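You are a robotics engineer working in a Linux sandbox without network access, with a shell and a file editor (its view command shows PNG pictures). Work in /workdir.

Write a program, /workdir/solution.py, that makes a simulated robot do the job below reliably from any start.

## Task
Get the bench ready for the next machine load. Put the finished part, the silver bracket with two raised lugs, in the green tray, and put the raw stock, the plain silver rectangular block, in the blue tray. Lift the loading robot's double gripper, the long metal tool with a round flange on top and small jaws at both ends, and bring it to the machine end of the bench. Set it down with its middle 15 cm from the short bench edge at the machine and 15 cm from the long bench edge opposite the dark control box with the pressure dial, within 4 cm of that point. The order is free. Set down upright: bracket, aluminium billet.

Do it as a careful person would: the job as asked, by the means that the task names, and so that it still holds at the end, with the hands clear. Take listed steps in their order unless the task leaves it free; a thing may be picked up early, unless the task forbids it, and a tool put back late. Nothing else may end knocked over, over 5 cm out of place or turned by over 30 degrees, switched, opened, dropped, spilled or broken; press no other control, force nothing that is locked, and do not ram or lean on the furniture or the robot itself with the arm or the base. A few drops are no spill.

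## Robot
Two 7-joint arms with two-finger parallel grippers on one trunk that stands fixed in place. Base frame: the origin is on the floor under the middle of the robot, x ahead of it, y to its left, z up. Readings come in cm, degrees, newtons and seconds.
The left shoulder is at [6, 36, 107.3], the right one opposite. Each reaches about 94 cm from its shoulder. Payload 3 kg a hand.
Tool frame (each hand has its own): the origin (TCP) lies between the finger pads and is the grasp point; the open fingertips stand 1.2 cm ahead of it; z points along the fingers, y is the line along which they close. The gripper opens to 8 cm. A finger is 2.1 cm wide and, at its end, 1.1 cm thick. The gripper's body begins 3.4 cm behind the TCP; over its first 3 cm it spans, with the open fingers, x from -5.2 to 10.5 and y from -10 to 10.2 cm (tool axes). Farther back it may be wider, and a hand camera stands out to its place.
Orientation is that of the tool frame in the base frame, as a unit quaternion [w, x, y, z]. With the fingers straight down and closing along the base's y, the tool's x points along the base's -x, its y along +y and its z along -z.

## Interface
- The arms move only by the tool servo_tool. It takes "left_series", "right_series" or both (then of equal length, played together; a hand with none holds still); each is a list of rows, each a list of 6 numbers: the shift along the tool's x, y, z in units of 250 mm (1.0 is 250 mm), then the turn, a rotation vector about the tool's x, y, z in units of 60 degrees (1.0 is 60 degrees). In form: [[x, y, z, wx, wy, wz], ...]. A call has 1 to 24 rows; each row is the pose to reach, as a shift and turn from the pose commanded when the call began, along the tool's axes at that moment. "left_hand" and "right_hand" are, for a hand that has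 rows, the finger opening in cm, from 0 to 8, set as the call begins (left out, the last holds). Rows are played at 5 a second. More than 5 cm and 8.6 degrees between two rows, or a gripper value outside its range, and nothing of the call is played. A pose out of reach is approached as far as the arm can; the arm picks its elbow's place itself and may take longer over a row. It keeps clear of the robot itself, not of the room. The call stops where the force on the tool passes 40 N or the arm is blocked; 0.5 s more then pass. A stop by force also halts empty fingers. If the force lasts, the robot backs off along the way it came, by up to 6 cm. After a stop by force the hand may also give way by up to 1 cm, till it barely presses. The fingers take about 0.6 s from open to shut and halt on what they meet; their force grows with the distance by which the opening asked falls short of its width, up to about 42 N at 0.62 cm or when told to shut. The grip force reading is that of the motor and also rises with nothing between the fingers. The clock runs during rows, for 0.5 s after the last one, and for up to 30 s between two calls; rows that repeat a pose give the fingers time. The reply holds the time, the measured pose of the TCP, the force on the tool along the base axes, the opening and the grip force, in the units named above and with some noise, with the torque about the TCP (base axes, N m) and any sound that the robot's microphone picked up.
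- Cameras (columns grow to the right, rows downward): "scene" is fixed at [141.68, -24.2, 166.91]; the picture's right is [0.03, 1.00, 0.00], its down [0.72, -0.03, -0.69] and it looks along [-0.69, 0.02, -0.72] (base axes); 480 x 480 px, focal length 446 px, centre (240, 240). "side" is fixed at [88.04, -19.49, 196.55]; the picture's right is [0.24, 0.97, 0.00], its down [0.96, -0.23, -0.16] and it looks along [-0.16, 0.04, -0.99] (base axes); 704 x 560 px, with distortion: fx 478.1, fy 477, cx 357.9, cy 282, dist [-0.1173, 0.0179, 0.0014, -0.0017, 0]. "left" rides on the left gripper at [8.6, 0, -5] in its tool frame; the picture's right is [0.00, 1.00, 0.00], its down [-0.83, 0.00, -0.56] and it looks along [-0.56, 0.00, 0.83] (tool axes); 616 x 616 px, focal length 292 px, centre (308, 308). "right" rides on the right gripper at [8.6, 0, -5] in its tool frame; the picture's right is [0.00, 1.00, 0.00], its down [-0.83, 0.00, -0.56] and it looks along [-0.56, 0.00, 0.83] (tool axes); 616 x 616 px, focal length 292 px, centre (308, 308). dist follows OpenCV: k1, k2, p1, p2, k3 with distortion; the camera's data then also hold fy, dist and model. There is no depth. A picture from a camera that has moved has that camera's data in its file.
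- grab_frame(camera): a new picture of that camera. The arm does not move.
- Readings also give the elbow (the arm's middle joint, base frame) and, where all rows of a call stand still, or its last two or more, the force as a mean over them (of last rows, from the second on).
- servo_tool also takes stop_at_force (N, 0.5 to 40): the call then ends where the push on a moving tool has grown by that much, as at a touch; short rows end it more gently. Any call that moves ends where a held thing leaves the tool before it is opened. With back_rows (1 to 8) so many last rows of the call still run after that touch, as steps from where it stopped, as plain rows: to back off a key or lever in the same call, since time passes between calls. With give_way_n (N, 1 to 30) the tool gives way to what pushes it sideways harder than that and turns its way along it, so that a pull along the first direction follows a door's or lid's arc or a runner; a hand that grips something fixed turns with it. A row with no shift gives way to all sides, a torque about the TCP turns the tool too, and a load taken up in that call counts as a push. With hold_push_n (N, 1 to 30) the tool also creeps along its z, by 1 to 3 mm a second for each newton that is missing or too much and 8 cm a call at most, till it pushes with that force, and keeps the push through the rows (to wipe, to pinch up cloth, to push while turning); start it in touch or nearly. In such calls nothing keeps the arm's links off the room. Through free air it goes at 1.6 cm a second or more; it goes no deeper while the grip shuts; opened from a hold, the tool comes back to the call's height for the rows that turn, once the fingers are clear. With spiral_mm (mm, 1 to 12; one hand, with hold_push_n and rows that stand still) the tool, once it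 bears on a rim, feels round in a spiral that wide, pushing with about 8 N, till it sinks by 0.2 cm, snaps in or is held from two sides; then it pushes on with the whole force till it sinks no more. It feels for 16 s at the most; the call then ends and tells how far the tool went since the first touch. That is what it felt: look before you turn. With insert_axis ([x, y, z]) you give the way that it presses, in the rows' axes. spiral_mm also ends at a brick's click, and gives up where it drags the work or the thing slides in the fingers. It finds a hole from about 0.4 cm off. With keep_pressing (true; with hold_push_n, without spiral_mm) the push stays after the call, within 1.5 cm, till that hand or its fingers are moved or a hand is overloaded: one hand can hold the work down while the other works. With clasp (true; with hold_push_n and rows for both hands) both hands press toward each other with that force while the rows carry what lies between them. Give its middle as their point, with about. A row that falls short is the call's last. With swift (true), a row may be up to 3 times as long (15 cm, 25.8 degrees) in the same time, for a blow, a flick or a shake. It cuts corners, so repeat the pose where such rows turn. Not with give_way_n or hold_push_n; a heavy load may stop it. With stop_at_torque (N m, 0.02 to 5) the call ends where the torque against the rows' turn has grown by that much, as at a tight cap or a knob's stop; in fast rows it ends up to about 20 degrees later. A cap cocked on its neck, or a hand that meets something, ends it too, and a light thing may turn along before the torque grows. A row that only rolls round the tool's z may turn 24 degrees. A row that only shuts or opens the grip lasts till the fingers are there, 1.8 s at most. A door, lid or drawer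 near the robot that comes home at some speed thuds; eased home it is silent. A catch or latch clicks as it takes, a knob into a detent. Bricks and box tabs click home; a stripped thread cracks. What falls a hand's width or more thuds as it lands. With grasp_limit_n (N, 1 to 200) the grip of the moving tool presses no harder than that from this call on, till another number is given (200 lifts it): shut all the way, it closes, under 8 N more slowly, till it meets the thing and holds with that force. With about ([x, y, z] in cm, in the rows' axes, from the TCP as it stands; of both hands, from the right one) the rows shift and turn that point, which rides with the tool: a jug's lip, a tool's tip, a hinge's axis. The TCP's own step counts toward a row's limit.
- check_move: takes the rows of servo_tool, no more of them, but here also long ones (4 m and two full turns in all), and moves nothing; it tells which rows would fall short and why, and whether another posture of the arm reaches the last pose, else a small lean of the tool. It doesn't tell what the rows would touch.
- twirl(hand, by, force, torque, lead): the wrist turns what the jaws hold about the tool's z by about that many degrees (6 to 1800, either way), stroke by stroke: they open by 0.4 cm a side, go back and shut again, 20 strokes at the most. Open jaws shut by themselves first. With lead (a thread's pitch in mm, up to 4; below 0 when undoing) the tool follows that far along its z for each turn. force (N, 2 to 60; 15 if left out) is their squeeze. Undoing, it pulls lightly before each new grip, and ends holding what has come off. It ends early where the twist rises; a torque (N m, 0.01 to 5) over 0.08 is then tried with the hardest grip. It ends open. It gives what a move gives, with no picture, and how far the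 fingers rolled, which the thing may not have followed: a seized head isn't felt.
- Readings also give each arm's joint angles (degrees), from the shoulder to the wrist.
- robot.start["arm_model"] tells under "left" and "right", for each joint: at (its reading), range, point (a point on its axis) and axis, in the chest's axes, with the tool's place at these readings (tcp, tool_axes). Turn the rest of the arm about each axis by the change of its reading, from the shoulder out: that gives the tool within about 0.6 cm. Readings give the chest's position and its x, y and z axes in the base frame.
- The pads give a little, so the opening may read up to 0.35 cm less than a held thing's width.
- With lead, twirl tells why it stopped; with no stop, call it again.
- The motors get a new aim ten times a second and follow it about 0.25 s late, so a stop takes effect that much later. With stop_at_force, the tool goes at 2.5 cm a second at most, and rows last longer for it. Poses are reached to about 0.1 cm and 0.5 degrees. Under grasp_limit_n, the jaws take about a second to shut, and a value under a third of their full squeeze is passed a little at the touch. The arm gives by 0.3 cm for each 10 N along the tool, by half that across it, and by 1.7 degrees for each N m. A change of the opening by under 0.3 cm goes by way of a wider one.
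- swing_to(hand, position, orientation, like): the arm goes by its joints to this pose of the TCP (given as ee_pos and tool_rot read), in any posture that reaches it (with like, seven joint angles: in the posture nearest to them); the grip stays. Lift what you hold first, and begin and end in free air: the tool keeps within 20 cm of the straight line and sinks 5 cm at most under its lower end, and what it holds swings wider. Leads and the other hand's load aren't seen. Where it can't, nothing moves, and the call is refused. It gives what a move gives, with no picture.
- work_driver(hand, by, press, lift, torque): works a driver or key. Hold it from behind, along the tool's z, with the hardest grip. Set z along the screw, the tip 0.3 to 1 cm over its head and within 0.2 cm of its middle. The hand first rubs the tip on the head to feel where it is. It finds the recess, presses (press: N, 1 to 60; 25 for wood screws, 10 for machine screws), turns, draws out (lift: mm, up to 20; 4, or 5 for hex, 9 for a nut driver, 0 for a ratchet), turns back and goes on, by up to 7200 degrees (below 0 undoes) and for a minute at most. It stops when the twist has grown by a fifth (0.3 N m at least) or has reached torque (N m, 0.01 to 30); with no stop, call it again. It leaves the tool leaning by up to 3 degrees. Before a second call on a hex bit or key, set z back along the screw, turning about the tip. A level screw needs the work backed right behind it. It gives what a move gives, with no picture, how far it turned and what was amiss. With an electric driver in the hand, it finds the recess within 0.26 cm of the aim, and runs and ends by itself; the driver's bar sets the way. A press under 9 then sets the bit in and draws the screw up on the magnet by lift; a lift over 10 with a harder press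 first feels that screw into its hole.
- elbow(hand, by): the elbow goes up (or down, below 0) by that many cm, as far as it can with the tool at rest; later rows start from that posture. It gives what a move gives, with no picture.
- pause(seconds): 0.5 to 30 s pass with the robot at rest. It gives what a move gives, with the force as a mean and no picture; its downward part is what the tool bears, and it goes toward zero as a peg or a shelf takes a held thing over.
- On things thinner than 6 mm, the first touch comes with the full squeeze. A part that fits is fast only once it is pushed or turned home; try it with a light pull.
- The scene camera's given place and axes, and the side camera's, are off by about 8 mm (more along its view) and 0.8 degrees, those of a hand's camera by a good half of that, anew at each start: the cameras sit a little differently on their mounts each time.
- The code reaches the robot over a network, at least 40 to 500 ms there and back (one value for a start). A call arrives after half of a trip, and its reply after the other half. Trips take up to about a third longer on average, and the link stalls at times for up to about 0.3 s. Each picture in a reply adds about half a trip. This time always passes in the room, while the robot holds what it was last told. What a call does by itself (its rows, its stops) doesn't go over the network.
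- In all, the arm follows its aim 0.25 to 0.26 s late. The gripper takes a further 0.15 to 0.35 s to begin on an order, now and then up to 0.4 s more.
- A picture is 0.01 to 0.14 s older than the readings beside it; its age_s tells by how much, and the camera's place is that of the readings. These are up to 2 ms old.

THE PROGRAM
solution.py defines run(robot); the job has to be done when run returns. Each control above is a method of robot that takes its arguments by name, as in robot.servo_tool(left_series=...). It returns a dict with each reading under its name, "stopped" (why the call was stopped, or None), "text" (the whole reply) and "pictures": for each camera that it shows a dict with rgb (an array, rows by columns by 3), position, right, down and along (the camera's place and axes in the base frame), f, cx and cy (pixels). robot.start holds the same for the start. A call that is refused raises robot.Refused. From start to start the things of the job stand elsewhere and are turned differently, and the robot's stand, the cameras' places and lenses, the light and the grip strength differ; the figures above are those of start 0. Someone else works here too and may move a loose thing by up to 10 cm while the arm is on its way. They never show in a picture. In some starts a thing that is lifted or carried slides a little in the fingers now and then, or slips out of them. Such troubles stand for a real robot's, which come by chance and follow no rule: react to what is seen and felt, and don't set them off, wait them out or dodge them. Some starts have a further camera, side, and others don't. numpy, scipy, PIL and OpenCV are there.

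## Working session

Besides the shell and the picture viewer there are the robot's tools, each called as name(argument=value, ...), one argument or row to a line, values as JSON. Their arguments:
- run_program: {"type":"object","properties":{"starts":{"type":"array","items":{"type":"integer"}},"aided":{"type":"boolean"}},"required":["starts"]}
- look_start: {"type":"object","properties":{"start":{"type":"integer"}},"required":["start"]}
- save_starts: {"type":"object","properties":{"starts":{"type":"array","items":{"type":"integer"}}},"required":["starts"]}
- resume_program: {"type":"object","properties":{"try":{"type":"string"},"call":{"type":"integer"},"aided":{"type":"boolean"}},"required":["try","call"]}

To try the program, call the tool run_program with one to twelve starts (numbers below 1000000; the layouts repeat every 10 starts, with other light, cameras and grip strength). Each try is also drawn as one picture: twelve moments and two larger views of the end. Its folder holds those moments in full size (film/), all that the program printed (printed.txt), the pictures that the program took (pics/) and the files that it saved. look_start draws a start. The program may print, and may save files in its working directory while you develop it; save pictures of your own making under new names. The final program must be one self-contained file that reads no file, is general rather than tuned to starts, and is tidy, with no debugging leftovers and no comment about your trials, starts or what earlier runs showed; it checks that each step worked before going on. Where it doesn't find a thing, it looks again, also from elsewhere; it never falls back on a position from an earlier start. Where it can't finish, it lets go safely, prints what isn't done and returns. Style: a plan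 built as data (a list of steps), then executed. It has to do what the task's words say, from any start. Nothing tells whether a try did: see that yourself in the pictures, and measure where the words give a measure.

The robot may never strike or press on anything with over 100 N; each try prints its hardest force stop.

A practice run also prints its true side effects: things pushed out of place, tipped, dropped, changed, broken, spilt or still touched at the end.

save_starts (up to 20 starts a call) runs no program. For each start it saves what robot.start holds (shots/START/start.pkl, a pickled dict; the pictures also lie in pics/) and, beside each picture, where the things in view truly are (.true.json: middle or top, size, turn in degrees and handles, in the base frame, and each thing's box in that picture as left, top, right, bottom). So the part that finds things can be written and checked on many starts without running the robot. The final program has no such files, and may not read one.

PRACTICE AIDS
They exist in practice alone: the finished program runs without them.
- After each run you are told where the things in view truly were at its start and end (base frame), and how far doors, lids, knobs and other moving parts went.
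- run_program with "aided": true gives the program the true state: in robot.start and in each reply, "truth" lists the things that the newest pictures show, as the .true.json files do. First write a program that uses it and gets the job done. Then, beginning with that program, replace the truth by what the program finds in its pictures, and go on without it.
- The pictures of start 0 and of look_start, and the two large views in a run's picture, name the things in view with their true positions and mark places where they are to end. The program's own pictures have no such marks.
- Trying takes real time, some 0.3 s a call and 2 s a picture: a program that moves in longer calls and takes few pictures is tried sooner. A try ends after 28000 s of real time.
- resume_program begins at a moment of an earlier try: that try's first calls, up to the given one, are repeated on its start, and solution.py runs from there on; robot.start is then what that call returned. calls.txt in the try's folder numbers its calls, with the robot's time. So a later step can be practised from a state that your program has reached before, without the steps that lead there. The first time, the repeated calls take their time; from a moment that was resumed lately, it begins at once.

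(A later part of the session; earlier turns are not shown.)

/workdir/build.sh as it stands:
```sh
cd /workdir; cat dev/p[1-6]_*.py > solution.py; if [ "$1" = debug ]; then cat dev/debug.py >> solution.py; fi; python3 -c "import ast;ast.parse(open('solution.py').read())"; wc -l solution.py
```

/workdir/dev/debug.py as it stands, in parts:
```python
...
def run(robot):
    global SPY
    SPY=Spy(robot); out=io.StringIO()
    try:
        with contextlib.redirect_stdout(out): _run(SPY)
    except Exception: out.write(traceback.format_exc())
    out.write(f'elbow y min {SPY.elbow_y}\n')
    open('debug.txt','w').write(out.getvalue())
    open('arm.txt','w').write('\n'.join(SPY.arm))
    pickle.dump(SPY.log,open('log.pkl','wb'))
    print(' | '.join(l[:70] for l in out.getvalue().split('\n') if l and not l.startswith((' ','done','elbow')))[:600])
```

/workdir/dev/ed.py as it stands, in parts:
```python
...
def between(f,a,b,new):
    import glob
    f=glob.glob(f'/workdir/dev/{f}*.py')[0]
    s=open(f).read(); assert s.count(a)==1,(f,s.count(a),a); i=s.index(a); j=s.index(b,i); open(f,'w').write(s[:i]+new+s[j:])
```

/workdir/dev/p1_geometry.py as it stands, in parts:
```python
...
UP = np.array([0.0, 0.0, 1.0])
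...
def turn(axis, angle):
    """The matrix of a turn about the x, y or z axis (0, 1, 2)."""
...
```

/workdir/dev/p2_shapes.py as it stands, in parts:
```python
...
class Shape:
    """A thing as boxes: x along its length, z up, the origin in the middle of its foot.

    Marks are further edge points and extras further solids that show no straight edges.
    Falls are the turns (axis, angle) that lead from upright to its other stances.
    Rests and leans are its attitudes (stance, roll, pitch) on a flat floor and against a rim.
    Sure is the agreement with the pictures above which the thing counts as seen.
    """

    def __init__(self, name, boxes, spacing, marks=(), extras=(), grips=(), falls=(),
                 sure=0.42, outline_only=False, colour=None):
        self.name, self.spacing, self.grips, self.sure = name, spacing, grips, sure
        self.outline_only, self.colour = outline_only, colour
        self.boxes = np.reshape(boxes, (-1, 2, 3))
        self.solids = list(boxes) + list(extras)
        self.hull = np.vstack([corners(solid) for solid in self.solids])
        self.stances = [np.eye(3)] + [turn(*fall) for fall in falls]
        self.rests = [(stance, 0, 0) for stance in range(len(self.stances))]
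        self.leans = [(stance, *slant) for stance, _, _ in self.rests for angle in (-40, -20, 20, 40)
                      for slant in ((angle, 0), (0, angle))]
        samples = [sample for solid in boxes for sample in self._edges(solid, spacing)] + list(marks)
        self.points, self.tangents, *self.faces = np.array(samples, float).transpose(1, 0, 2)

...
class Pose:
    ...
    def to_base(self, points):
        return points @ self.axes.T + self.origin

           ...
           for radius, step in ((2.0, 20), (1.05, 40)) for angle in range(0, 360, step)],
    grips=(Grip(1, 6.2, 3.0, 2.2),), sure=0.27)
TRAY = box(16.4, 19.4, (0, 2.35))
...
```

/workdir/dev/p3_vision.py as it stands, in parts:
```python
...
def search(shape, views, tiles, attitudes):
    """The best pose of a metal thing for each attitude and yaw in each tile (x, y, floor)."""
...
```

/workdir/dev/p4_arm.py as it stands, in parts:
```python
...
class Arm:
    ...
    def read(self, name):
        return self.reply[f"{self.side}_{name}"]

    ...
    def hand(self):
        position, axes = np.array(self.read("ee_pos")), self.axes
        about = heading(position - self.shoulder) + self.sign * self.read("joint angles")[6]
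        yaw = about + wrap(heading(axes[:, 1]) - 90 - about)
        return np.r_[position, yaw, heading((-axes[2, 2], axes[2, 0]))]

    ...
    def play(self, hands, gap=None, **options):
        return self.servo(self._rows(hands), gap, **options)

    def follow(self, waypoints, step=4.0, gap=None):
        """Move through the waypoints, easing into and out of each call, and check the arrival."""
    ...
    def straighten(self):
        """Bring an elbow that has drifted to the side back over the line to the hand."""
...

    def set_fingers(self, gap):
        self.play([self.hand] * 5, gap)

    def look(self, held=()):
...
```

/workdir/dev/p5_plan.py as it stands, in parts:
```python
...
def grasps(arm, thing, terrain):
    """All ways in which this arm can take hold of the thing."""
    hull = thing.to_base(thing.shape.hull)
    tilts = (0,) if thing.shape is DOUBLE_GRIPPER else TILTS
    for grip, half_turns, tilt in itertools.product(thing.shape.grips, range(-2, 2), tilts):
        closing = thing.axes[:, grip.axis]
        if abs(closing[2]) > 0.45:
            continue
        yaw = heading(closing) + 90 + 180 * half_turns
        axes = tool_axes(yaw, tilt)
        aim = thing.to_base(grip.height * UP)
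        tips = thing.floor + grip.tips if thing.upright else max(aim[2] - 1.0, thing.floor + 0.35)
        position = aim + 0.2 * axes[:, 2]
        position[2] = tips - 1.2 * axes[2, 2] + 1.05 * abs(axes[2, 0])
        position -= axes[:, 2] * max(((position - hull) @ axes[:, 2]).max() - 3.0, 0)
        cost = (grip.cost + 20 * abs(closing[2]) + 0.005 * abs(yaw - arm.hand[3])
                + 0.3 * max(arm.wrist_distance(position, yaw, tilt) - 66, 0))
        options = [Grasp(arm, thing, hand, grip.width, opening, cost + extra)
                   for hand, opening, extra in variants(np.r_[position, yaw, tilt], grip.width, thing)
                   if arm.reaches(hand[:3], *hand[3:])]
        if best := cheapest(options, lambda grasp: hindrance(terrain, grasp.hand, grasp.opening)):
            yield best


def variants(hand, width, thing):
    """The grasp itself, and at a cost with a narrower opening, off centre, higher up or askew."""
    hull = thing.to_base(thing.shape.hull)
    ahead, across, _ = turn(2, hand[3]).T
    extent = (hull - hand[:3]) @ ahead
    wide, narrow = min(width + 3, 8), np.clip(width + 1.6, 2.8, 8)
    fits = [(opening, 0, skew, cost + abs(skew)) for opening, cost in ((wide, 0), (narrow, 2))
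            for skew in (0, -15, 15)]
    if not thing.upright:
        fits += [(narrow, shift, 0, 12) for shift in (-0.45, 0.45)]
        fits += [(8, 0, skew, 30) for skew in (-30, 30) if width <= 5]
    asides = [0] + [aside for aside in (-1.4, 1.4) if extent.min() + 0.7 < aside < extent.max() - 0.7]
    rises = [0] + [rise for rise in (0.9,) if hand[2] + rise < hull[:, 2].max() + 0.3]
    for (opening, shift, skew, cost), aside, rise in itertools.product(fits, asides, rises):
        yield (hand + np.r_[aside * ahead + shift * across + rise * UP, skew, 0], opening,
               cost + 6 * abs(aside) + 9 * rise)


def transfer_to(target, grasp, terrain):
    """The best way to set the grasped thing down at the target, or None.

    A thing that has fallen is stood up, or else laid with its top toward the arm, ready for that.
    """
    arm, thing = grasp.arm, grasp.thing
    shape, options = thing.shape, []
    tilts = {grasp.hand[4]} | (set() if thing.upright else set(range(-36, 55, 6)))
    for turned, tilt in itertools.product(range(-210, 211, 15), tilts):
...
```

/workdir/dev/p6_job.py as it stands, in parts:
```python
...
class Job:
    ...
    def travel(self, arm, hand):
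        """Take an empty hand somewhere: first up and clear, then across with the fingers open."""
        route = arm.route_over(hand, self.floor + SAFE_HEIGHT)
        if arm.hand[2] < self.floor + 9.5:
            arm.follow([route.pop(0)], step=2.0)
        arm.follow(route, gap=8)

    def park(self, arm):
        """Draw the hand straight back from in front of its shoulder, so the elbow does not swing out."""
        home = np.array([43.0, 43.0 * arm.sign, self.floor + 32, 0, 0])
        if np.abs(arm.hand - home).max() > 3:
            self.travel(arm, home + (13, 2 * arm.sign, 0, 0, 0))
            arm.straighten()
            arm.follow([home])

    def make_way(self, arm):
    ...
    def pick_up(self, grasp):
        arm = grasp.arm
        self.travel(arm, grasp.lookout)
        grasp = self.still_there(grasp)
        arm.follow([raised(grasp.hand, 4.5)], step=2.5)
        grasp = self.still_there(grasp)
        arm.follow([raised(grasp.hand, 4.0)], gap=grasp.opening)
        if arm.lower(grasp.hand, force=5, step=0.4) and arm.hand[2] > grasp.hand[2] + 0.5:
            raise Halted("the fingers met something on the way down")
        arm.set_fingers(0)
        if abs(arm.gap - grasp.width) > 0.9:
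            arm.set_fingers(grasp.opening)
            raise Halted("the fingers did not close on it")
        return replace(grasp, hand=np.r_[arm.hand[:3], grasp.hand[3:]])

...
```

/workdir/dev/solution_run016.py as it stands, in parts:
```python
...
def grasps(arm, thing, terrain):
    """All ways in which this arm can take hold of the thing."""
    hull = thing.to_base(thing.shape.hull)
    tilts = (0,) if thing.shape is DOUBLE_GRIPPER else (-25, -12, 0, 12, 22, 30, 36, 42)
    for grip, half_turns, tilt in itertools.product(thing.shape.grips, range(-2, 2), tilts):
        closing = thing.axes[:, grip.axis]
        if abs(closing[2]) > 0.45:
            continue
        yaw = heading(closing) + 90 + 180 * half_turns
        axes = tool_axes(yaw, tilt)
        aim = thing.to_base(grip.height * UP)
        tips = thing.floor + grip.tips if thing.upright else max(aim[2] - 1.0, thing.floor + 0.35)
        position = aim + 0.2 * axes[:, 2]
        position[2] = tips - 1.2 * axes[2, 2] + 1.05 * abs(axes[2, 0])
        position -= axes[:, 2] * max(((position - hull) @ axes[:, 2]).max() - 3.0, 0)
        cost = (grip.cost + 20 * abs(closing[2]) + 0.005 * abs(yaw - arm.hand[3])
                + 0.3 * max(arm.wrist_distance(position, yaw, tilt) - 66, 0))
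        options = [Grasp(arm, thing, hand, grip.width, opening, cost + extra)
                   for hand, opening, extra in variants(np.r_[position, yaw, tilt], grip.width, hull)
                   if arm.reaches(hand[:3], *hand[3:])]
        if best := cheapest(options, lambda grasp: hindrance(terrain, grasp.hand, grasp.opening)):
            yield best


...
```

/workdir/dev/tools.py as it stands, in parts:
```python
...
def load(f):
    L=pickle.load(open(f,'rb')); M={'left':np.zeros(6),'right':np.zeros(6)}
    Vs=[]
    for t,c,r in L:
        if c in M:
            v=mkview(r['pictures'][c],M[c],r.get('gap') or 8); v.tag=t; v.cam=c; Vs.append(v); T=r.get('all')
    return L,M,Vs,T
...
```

View /tmp/m.png

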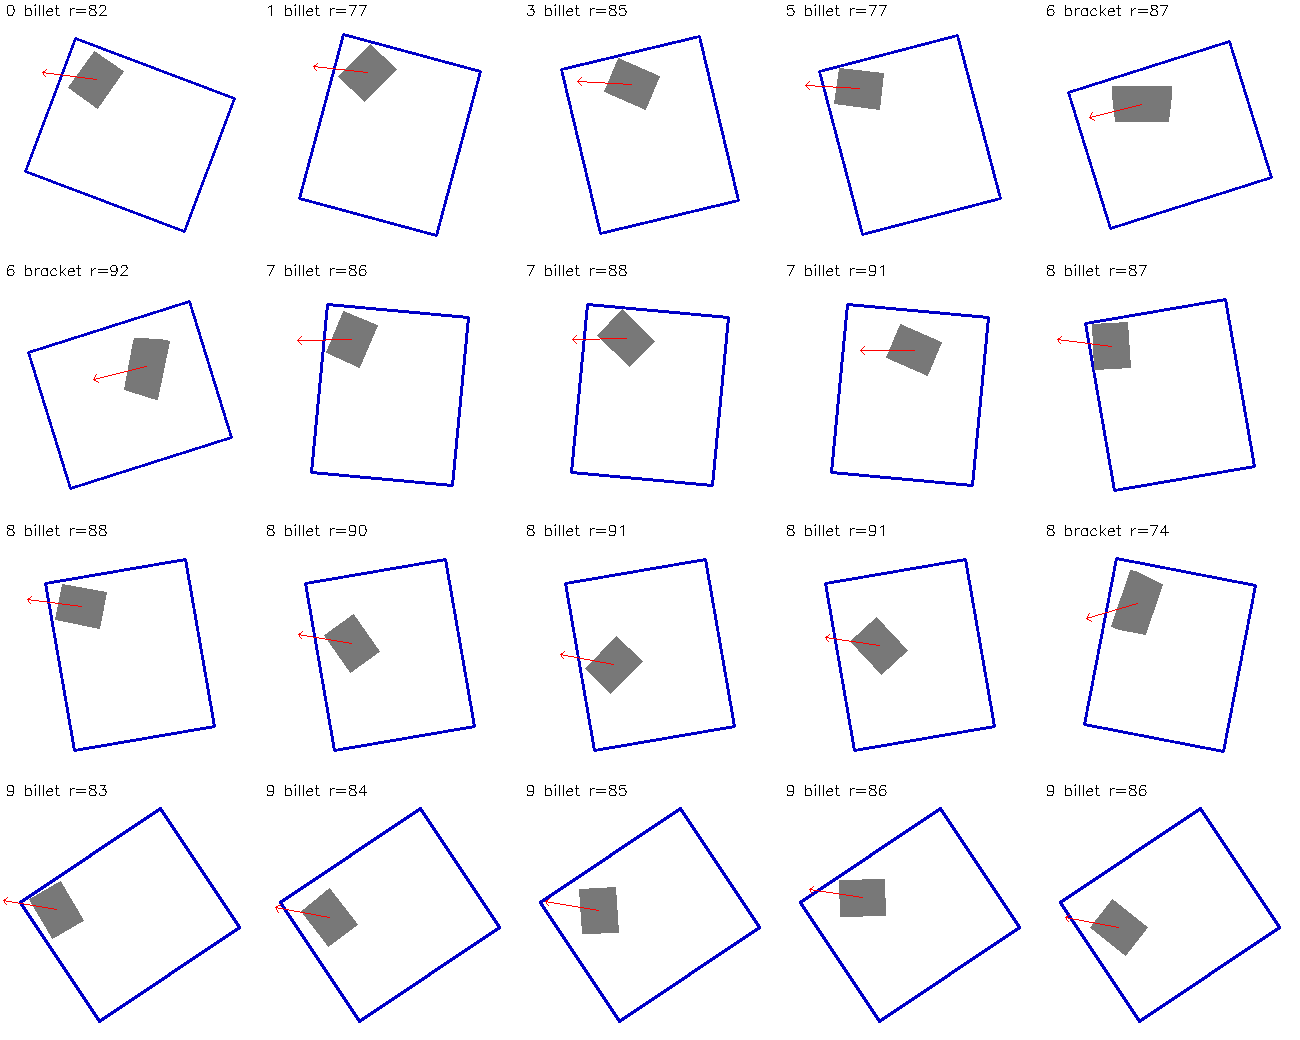

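```bash
cd /workdir && export OMP_NUM_THREADS=1 OPENBLAS_NUM_THREADS=1 && mkdir -p dev/bak3 && cp dev/p[1-6]_*.py dev/bak3/ && cp dev/bak2/p*.py dev/ && cat > /tmp/e.py <<'E'
import sys; sys.path.insert(0,'dev'); from ed import *
between('p5','def variants(','def transfer_to','''def variants(hand, width, thing):
    """The grasp itself, and at a cost with a narrower opening, off centre, higher up or askew."""
    hull = thing.to_base(thing.shape.hull)
    ahead, across, _ = turn(2, hand[3]).T
    extent = (hull - hand[:3]) @ ahead
    wide, narrow = min(width + 3, 8), np.clip(width + 1.6, 2.8, 8)
    fits = [(opening, 0, skew, cost + abs(skew)) for opening, cost in ((wide, 0), (narrow, 2))
            for skew in (0, -15, 15)]
    fits += [(narrow, shift, 0, 12) for shift in (-0.45, 0.45) if not thing.upright]
    asides = [0] + [aside for aside in (-1.4, 1.4) if extent.min() + 0.7 < aside < extent.max() - 0.7]
    rises = [0] + [rise for rise in (0.9,) if hand[2] + rise < hull[:, 2].max() + 0.3]
    for (opening, shift, skew, cost), aside, rise in itertools.product(fits, asides, rises):
        yield (hand + np.r_[aside * ahead + shift * across + rise * UP, skew, 0], opening,
               cost + 6 * abs(aside) + 9 * rise)


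''')
sub('p5','[:40]','[:48]')
sub('p5','grip.width, hull)','grip.width, thing)')
sub('p6','''    def park(self, arm):
        home = np.array([42.0, 44.0 * arm.sign, self.floor + 32, 0, 0])
        if np.abs(arm.hand - home).max() > 3:
            self.travel(arm, home)
            arm.straighten()
''','''    def park(self, arm):
        """Draw the hand straight back from in front of its shoulder, so the elbow does not swing out."""
        home = np.array([43.0, 43.0 * arm.sign, self.floor + 32, 0, 0])
        if np.abs(arm.hand - home).max() > 3:
            self.travel(arm, home + (13, 2 * arm.sign, 0, 0, 0))
            arm.straighten()
            arm.follow([home])
''')
E
python3 /tmp/e.py; python3 dev/t14.py 1 300
for f in runs/0*/debug.txt; do if grep -q "left the tool" $f; then grep -n -E -A3 "^(billet|bracket): stopped.*left the tool" $f | grep -E "^[0-9]+:|truth (alu|clamp)" | cut -c1-100 | sed "s|^|$(basename $(dirname $f)) |"; fi; done
echo; grep -E "^ +\[[0-9]+\] t=.*left the tool" -h runs/019_start1/debug.txt runs/018_start2/debug.txt | head -3; grep "left the tool" runs/016*/printed.txt | cut -c1-90
```

```text
006_start30 81:billet: stopped in row 1 (right hand): the held thing left the tool; the commanded pose is now th
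006_start30 88:billet: stopped in row 9 (right hand): the held thing left the tool; the commanded pose is now th
006_start30 89-      truth aluminium billet [68.1, 6.7, 86.1] yaw 80.0 tilt 90
008_start36 57:billet: stopped in row 2 (right hand): the held thing left the tool
008_start36 58-      truth aluminium billet [67.1, 23.0, 87.0] yaw -13.0 tilt 0
011_start37 60:billet: stopped in row 7 (right hand): the held thing left the tool; the commanded pose is now th
012_start33 27:bracket: stopped in row 7 (left hand): the held thing left the tool; the commanded pose is now th
012_start33 28-      truth clamped bracket [66.4, -4.8, 86.0] yaw -116.0 tilt 100
012_start33 49:bracket: stopped in row 7 (right hand): the held thing left the tool; the commanded pose is now t
012_start33 83:billet: stopped in row 14 (right hand): the held thing left the tool; the commanded pose is now t
012_start33 84-      truth aluminium billet [72.7, -59.9, 86.1] yaw -174.0 tilt 90
012_start33 91:billet: stopped in row 6 (right hand): the held thing left the tool; the commanded pose is now th
012_start33 92-      truth aluminium billet [69.8, -61.2, 86.1] yaw 173.0 tilt 90
012_start33 106:billet: stopped in row 1 (right hand): the held thing left the tool; the commanded pose is now t
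012_start33 107-      truth aluminium billet [66.7, -60.3, 86.1] yaw 161.0 tilt 90
012_start33 133:billet: stopped in row 7 (right hand): the held thing left the tool; the commanded pose is now t
012_start33 134-      truth aluminium billet [66.8, -61.4, 86.1] yaw 167.0 tilt 90
012_start33 170:billet: stopped in row 7 (right hand): the held thing left the tool; the commanded pose is now t
012_start36 12:bracket: stopped in row 1 (right hand): the held thing left the tool; the commanded pose is now t
012_start36 13-      truth clamped bracket [57.0, 28.6, 86.8] yaw -84.0 tilt 0
012_start36 34:billet: stopped in row 1 (right hand): the held thing left the tool; the commanded pose is now th
012_start36 41:billet: stopped in row 13 (right hand): the held thing left the tool; the commanded pose is now t
012_start36 42-      truth aluminium billet [68.6, 14.1, 87.0] yaw -17.0 tilt 0
013_start50 19:bracket: stopped in row 7 (right hand): the held thing left the tool; the commanded pose is now t
013_start50 35:billet: stopped in row 1 (right hand): the held thing left the tool; the commanded pose is now th
013_start50 36-      truth aluminium billet [68.0, 16.5, 86.1] yaw 87.0 tilt 90
014_start34 26:billet: stopped in row 13 (right hand): the held thing left the tool; the commanded pose is now t
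014_start34 27-      truth aluminium billet [73.1, -40.9, 86.1] yaw 19.0 tilt 90
014_start34 34:billet: stopped in row 14 (right hand): the held thing left the tool; the commanded pose is now t
014_start34 35-      truth aluminium billet [69.5, -41.4, 86.1] yaw -32.0 tilt 90
014_start34 49:billet: stopped in row 15 (right hand): the held thing left the tool; the commanded pose is now t
014_start34 50-      truth aluminium billet [74.3, -50.6, 86.1] yaw -80.0 tilt 90
014_start37 29:bracket: stopped in row 7 (right hand): the held thing left the tool; the commanded pose is now t
014_start37 30-      truth clamped bracket [53.5, 3.0, 86.8] yaw 70.0 tilt 0
015_start30 11:billet: stopped in row 7 (right hand): the held thing left the tool; the commanded pose is now th
015_start30 27:bracket: stopped in row 7 (right hand): the held thing left the tool; the commanded pose is now t
015_start33 22:billet: stopped in row 9 (right hand): the held thing left the tool; the commanded pose is now th
015_start33 23-      truth aluminium billet [73.1, -42.8, 86.1] yaw 128.0 tilt 90
015_start33 37:billet: stopped in row 18 (right hand): the held thing left the tool; the commanded pose is now t
015_start33 38-      truth aluminium billet [64.3, -43.8, 86.1] yaw 83.0 tilt 90
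015_start33 45:billet: stopped in row 8 (right hand): the held thing left the tool; the commanded pose is now th
015_start33 69:bracket: stopped in row 7 (right hand): the held thing left the tool; the commanded pose is now t
015_start33 70-      truth clamped bracket [57.5, 5.9, 86.8] yaw 44.0 tilt 0
018_start2 11:billet: stopped in row 1 (right hand): the held thing left the tool; the commanded pose is now th
018_start2 12-      truth aluminium billet [54.9, -6.1, 86.1] yaw -79.0 tilt 90

    [36] t=101.0 right [53.57, -7.89, 93.14] gap 0.0 F [-0.1, -0.1, 0.3] stopped in row 1 (right hand): the held thing left the tool
runs/016_start58/printed.txt:double gripper: stopped in row 13 (right hand): the held thin
runs/016_start58/printed.txt:double gripper: stopped in row 7 (right hand): the held thing
runs/016_start58/printed.txt:double gripper: stopped in row 10 (right hand): the held thin
runs/016_start58/printed.txt:double gripper: stopped in row 14 (right hand): the held thin
runs/016_start59/printed.txt:billet: stopped in row 17 (right hand): the held thing left t
runs/016_start59/printed.txt:billet: stopped in row 19 (right hand): the held thing left t
runs/016_start62/printed.txt:double gripper: stopped in row 15 (right hand): the held thin
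runs/016_start62/printed.txt:double gripper: stopped in row 7 (right hand): the held thingTraceback (most recent call last):
  File "/workdir/dev/t14.py", line 19, in <module>
    if not ins and any(g for x in slides(arms,th,T)[:8] for o in arms for g in grasps(o,x.result,T)): bad.append('slid'); continue
                                  ^^^^^^
NameError: name 'slides' is not defined. Did you mean: 'slice'?
```

```bash
cd /workdir && python3 - <<'E'
import pickle,glob,re,os,numpy as np
L=pickle.load(open('runs/018_start2/log.pkl','rb'))
for n,c,r in L:
    t=r['all'].get('aluminium billet')
    if t and t.get('tilt'): print(t); break
for f in sorted(glob.glob('runs/01*/debug.txt')):
    d=os.path.dirname(f)
    if not os.path.exists(d+'/arm.txt'): continue
    A={}
    for l in open(d+'/arm.txt'):
        m=re.search(r'^(\d+) \w+ ([\d.]+) (\w+) \[(.*?)\]',l)
        if m: A[int(m[1])]=(float(m[2]),np.array(m[4].split(),float))
    lines=open(f).read().split('\n')
    for i,l in enumerate(lines):
        m=re.search(r'\[(\d+)\] t=([\d.]+) \w+ \[(.*?)\] gap ([\d.]+).*row (\d+).*left the tool',l)
        if not m: continue
        n=int(m[1]); p=np.array(eval(m[3])); prev=A[max(k for k in A if k<n)]
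        nm=next((x.split(':')[0] for x in lines[i:i+8] if re.match(r'(billet|bracket|double)',x)),'?')
        key={'billet':'aluminium','bracket':'clamped','double gripper':'double'}.get(nm,'?')
        tr=next((x for x in lines[i:i+6] if 'truth '+key in x),None)
        if not tr: continue
        q=np.array(eval(re.search(r'\[.*?\]',tr)[0])); w=(p-prev[1]); u=w[:2]/max(np.hypot(*w[:2]),1e-6); e=(q-p)[:2]
        print(f"{d[5:]:12} {nm[:7]:8} row {m[5]:>2} dt {float(m[2])-prev[0]:.1f} way {np.hypot(*w[:2]):5.1f} dz {w[2]:4.1f} dir {np.degrees(np.arctan2(u[1],u[0])):5.0f} along {e@u:5.1f} side {np.cross(u,e):5.1f}",tr.split(']')[1])
E
```

```text
Traceback (most recent call last):
  File "<stdin>", line 2, in <module>
FileNotFoundError: [Errno 2] No such file or directory: 'runs/018_start2/log.pkl'
```

```bash
cd /workdir && ls runs/018_start2; ls runs/*/log.pkl | wc -l; python3 - <<'E' 2>&1 | grep -v -i deprec
import pickle,glob,re,os,json,numpy as np
T=json.load(open('shots/2/pics/000_scene.true.json')); T=T if isinstance(T,list) else T['things']
print([t for t in T if 'billet' in t['name']])
for f in sorted(glob.glob('runs/01*/debug.txt')):
    d=os.path.dirname(f)
    if not os.path.exists(d+'/arm.txt'): continue
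    A={}
    for l in open(d+'/arm.txt'):
        m=re.search(r'^(\d+) \w+ ([\d.]+) (\w+) \[(.*?)\]',l)
        if m: A[int(m[1])]=(float(m[2]),np.array(m[4].split(),float))
    lines=open(f).read().split('\n')
    for i,l in enumerate(lines):
        m=re.search(r'\[(\d+)\] t=([\d.]+) \w+ \[(.*?)\] gap ([\d.]+).*row (\d+).*left the tool',l)
        if not m: continue
        n=int(m[1]); p=np.array(eval(m[3])); prev=A[max(k for k in A if k<n)]
        nm=next((x.split(':')[0] for x in lines[i:i+8] if re.match(r'(billet|bracket|double)',x)),'?')
        key={'billet':'aluminium','bracket':'clamped','double gripper':'double'}.get(nm,'?')
        tr=next((x for x in lines[i:i+6] if 'truth '+key in x),None)
        if not tr: continue
        q=np.array(eval(re.search(r'\[.*?\]',tr)[0])); w=(p-prev[1]); u=w[:2]/max(np.hypot(*w[:2]),1e-6); e=(q-p)[:2]
        print(f"{d[5:]:12} {nm[:7]:8} row {m[5]:>2} dt {float(m[2])-prev[0]:.1f} way {np.hypot(*w[:2]):5.1f} dz {w[2]:4.1f} dir {np.degrees(np.arctan2(u[1],u[0])):5.0f} along {e@u:5.1f} side {u[0]*e[1]-u[1]*e[0]:5.1f}",tr.split(']')[1])
E
```

```text
arm.txt
calls.txt
debug.txt
film.png
printed.txt
solution.py
38
[{'name': 'aluminium billet', 'centre': [53.3, -7.7, 87.0], 'size': [5.0, 2.2, 4.0], 'yaw': -9.0, 'tilt': 0, 'foot_top_z': [85.0, 89.0], 'box': [303, 270, 327, 295]}]
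011_start37  double   row 12 dt 3.0 way  12.7 dz  0.4 dir   -89 along  -5.1 side  -0.9  yaw -24.0 tilt 0
012_start33  bracket  row  7 dt 2.5 way   0.5 dz  5.0 dir   -67 along  -0.5 side   0.4  yaw -116.0 tilt 100
012_start33  billet   row 14 dt 3.4 way   0.8 dz -0.4 dir    90 along -11.7 side  -0.7  yaw -174.0 tilt 90
012_start33  billet   row  6 dt 2.5 way   4.0 dz -0.4 dir  -180 along  -0.8 side   1.2  yaw 173.0 tilt 90
012_start33  billet   row  1 dt 0.9 way   0.1 dz -0.5 dir    31 along  -2.2 side   0.9  yaw 161.0 tilt 90
012_start33  billet   row  7 dt 2.7 way   0.1 dz  4.7 dir    17 along   0.3 side  -1.6  yaw 167.0 tilt 90
012_start36  bracket  row  1 dt 0.8 way   0.6 dz  0.4 dir   -40 along  -1.1 side  -0.9  yaw -84.0 tilt 0
012_start36  billet   row 13 dt 3.2 way  15.8 dz  0.3 dir   -73 along  -6.5 side  -0.1  yaw -17.0 tilt 0
013_start47  double   row 18 dt 4.5 way  21.7 dz  0.6 dir   -87 along  -2.7 side  -0.8  yaw -24.0 tilt 0
013_start48  double   row  9 dt 2.5 way   9.0 dz  0.4 dir   -85 along  -9.4 side  -1.2  yaw -142.0 tilt 0
013_start48  double   row 19 dt 4.3 way  23.5 dz  0.5 dir   -83 along  -7.7 side  -0.6  yaw -142.0 tilt 0
013_start50  billet   row  1 dt 0.8 way   0.3 dz -0.3 dir   162 along   0.8 side  -0.2  yaw 87.0 tilt 90
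014_start34  billet   row 13 dt 3.3 way   1.5 dz -0.5 dir   169 along  -0.4 side  -0.9  yaw 19.0 tilt 90
014_start34  billet   row 14 dt 3.4 way   2.2 dz -0.4 dir  -166 along  -0.6 side   0.0  yaw -32.0 tilt 90
014_start34  billet   row 15 dt 3.5 way  16.9 dz  0.0 dir   -32 along  -5.3 side  -2.9  yaw -80.0 tilt 90
014_start37  bracket  row  7 dt 2.6 way   0.4 dz  5.8 dir   130 along  -0.7 side  -0.4  yaw 70.0 tilt 0
015_start33  billet   row  9 dt 2.4 way   3.3 dz  0.5 dir  -163 along  -3.5 side  -0.2  yaw 128.0 tilt 90
015_start33  billet   row 18 dt 4.3 way   3.2 dz -0.0 dir  -100 along  -0.0 side  -2.2  yaw 83.0 tilt 90
015_start33  bracket  row  7 dt 2.5 way   0.5 dz  5.0 dir   109 along  -0.4 side   0.5  yaw 44.0 tilt 0
018_start2   billet   row  1 dt 1.0 way   0.6 dz  0.1 dir    11 along   1.6 side   1.5  yaw -79.0 tilt 90
```

```bash
cd /workdir && cat > /tmp/e.py <<'E'
import sys; sys.path.insert(0,'dev'); from ed import *
sub('p2','''    Sure is the agreement with the pictures above which the thing counts as seen.
''','''    Sure is the agreement with the pictures above which the thing counts as seen.
    Squeeze is the most force (N) that the fingers put on it.
''')
sub('p2','''                 sure=0.42, outline_only=False, colour=None):
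        self.name, self.spacing, self.grips, self.sure = name, spacing, grips, sure
        self.outline_only, self.colour = outline_only, colour
''','''                 sure=0.42, squeeze=12, outline_only=False, colour=None):
        self.name, self.spacing, self.grips, self.sure = name, spacing, grips, sure
        self.squeeze, self.outline_only, self.colour = squeeze, outline_only, colour
''')
sub('p2','sure=0.27)','sure=0.27, squeeze=200)')
sub('p4','''    def set_fingers(self, gap):
        self.play([self.hand] * 5, gap)
''','''    def set_fingers(self, gap, **options):
        self.play([self.hand] * 6, gap, **options)
''')
sub('p6','arm.set_fingers(0)','arm.set_fingers(0, grasp_limit_n=grasp.thing.shape.squeeze)')
E
python3 /tmp/e.py && sed -i "s/pickle.dump(SPY.log,open('log.pkl','wb'))/pass/" dev/debug.py && sh build.sh debug
```

```text
1470 solution.py
```

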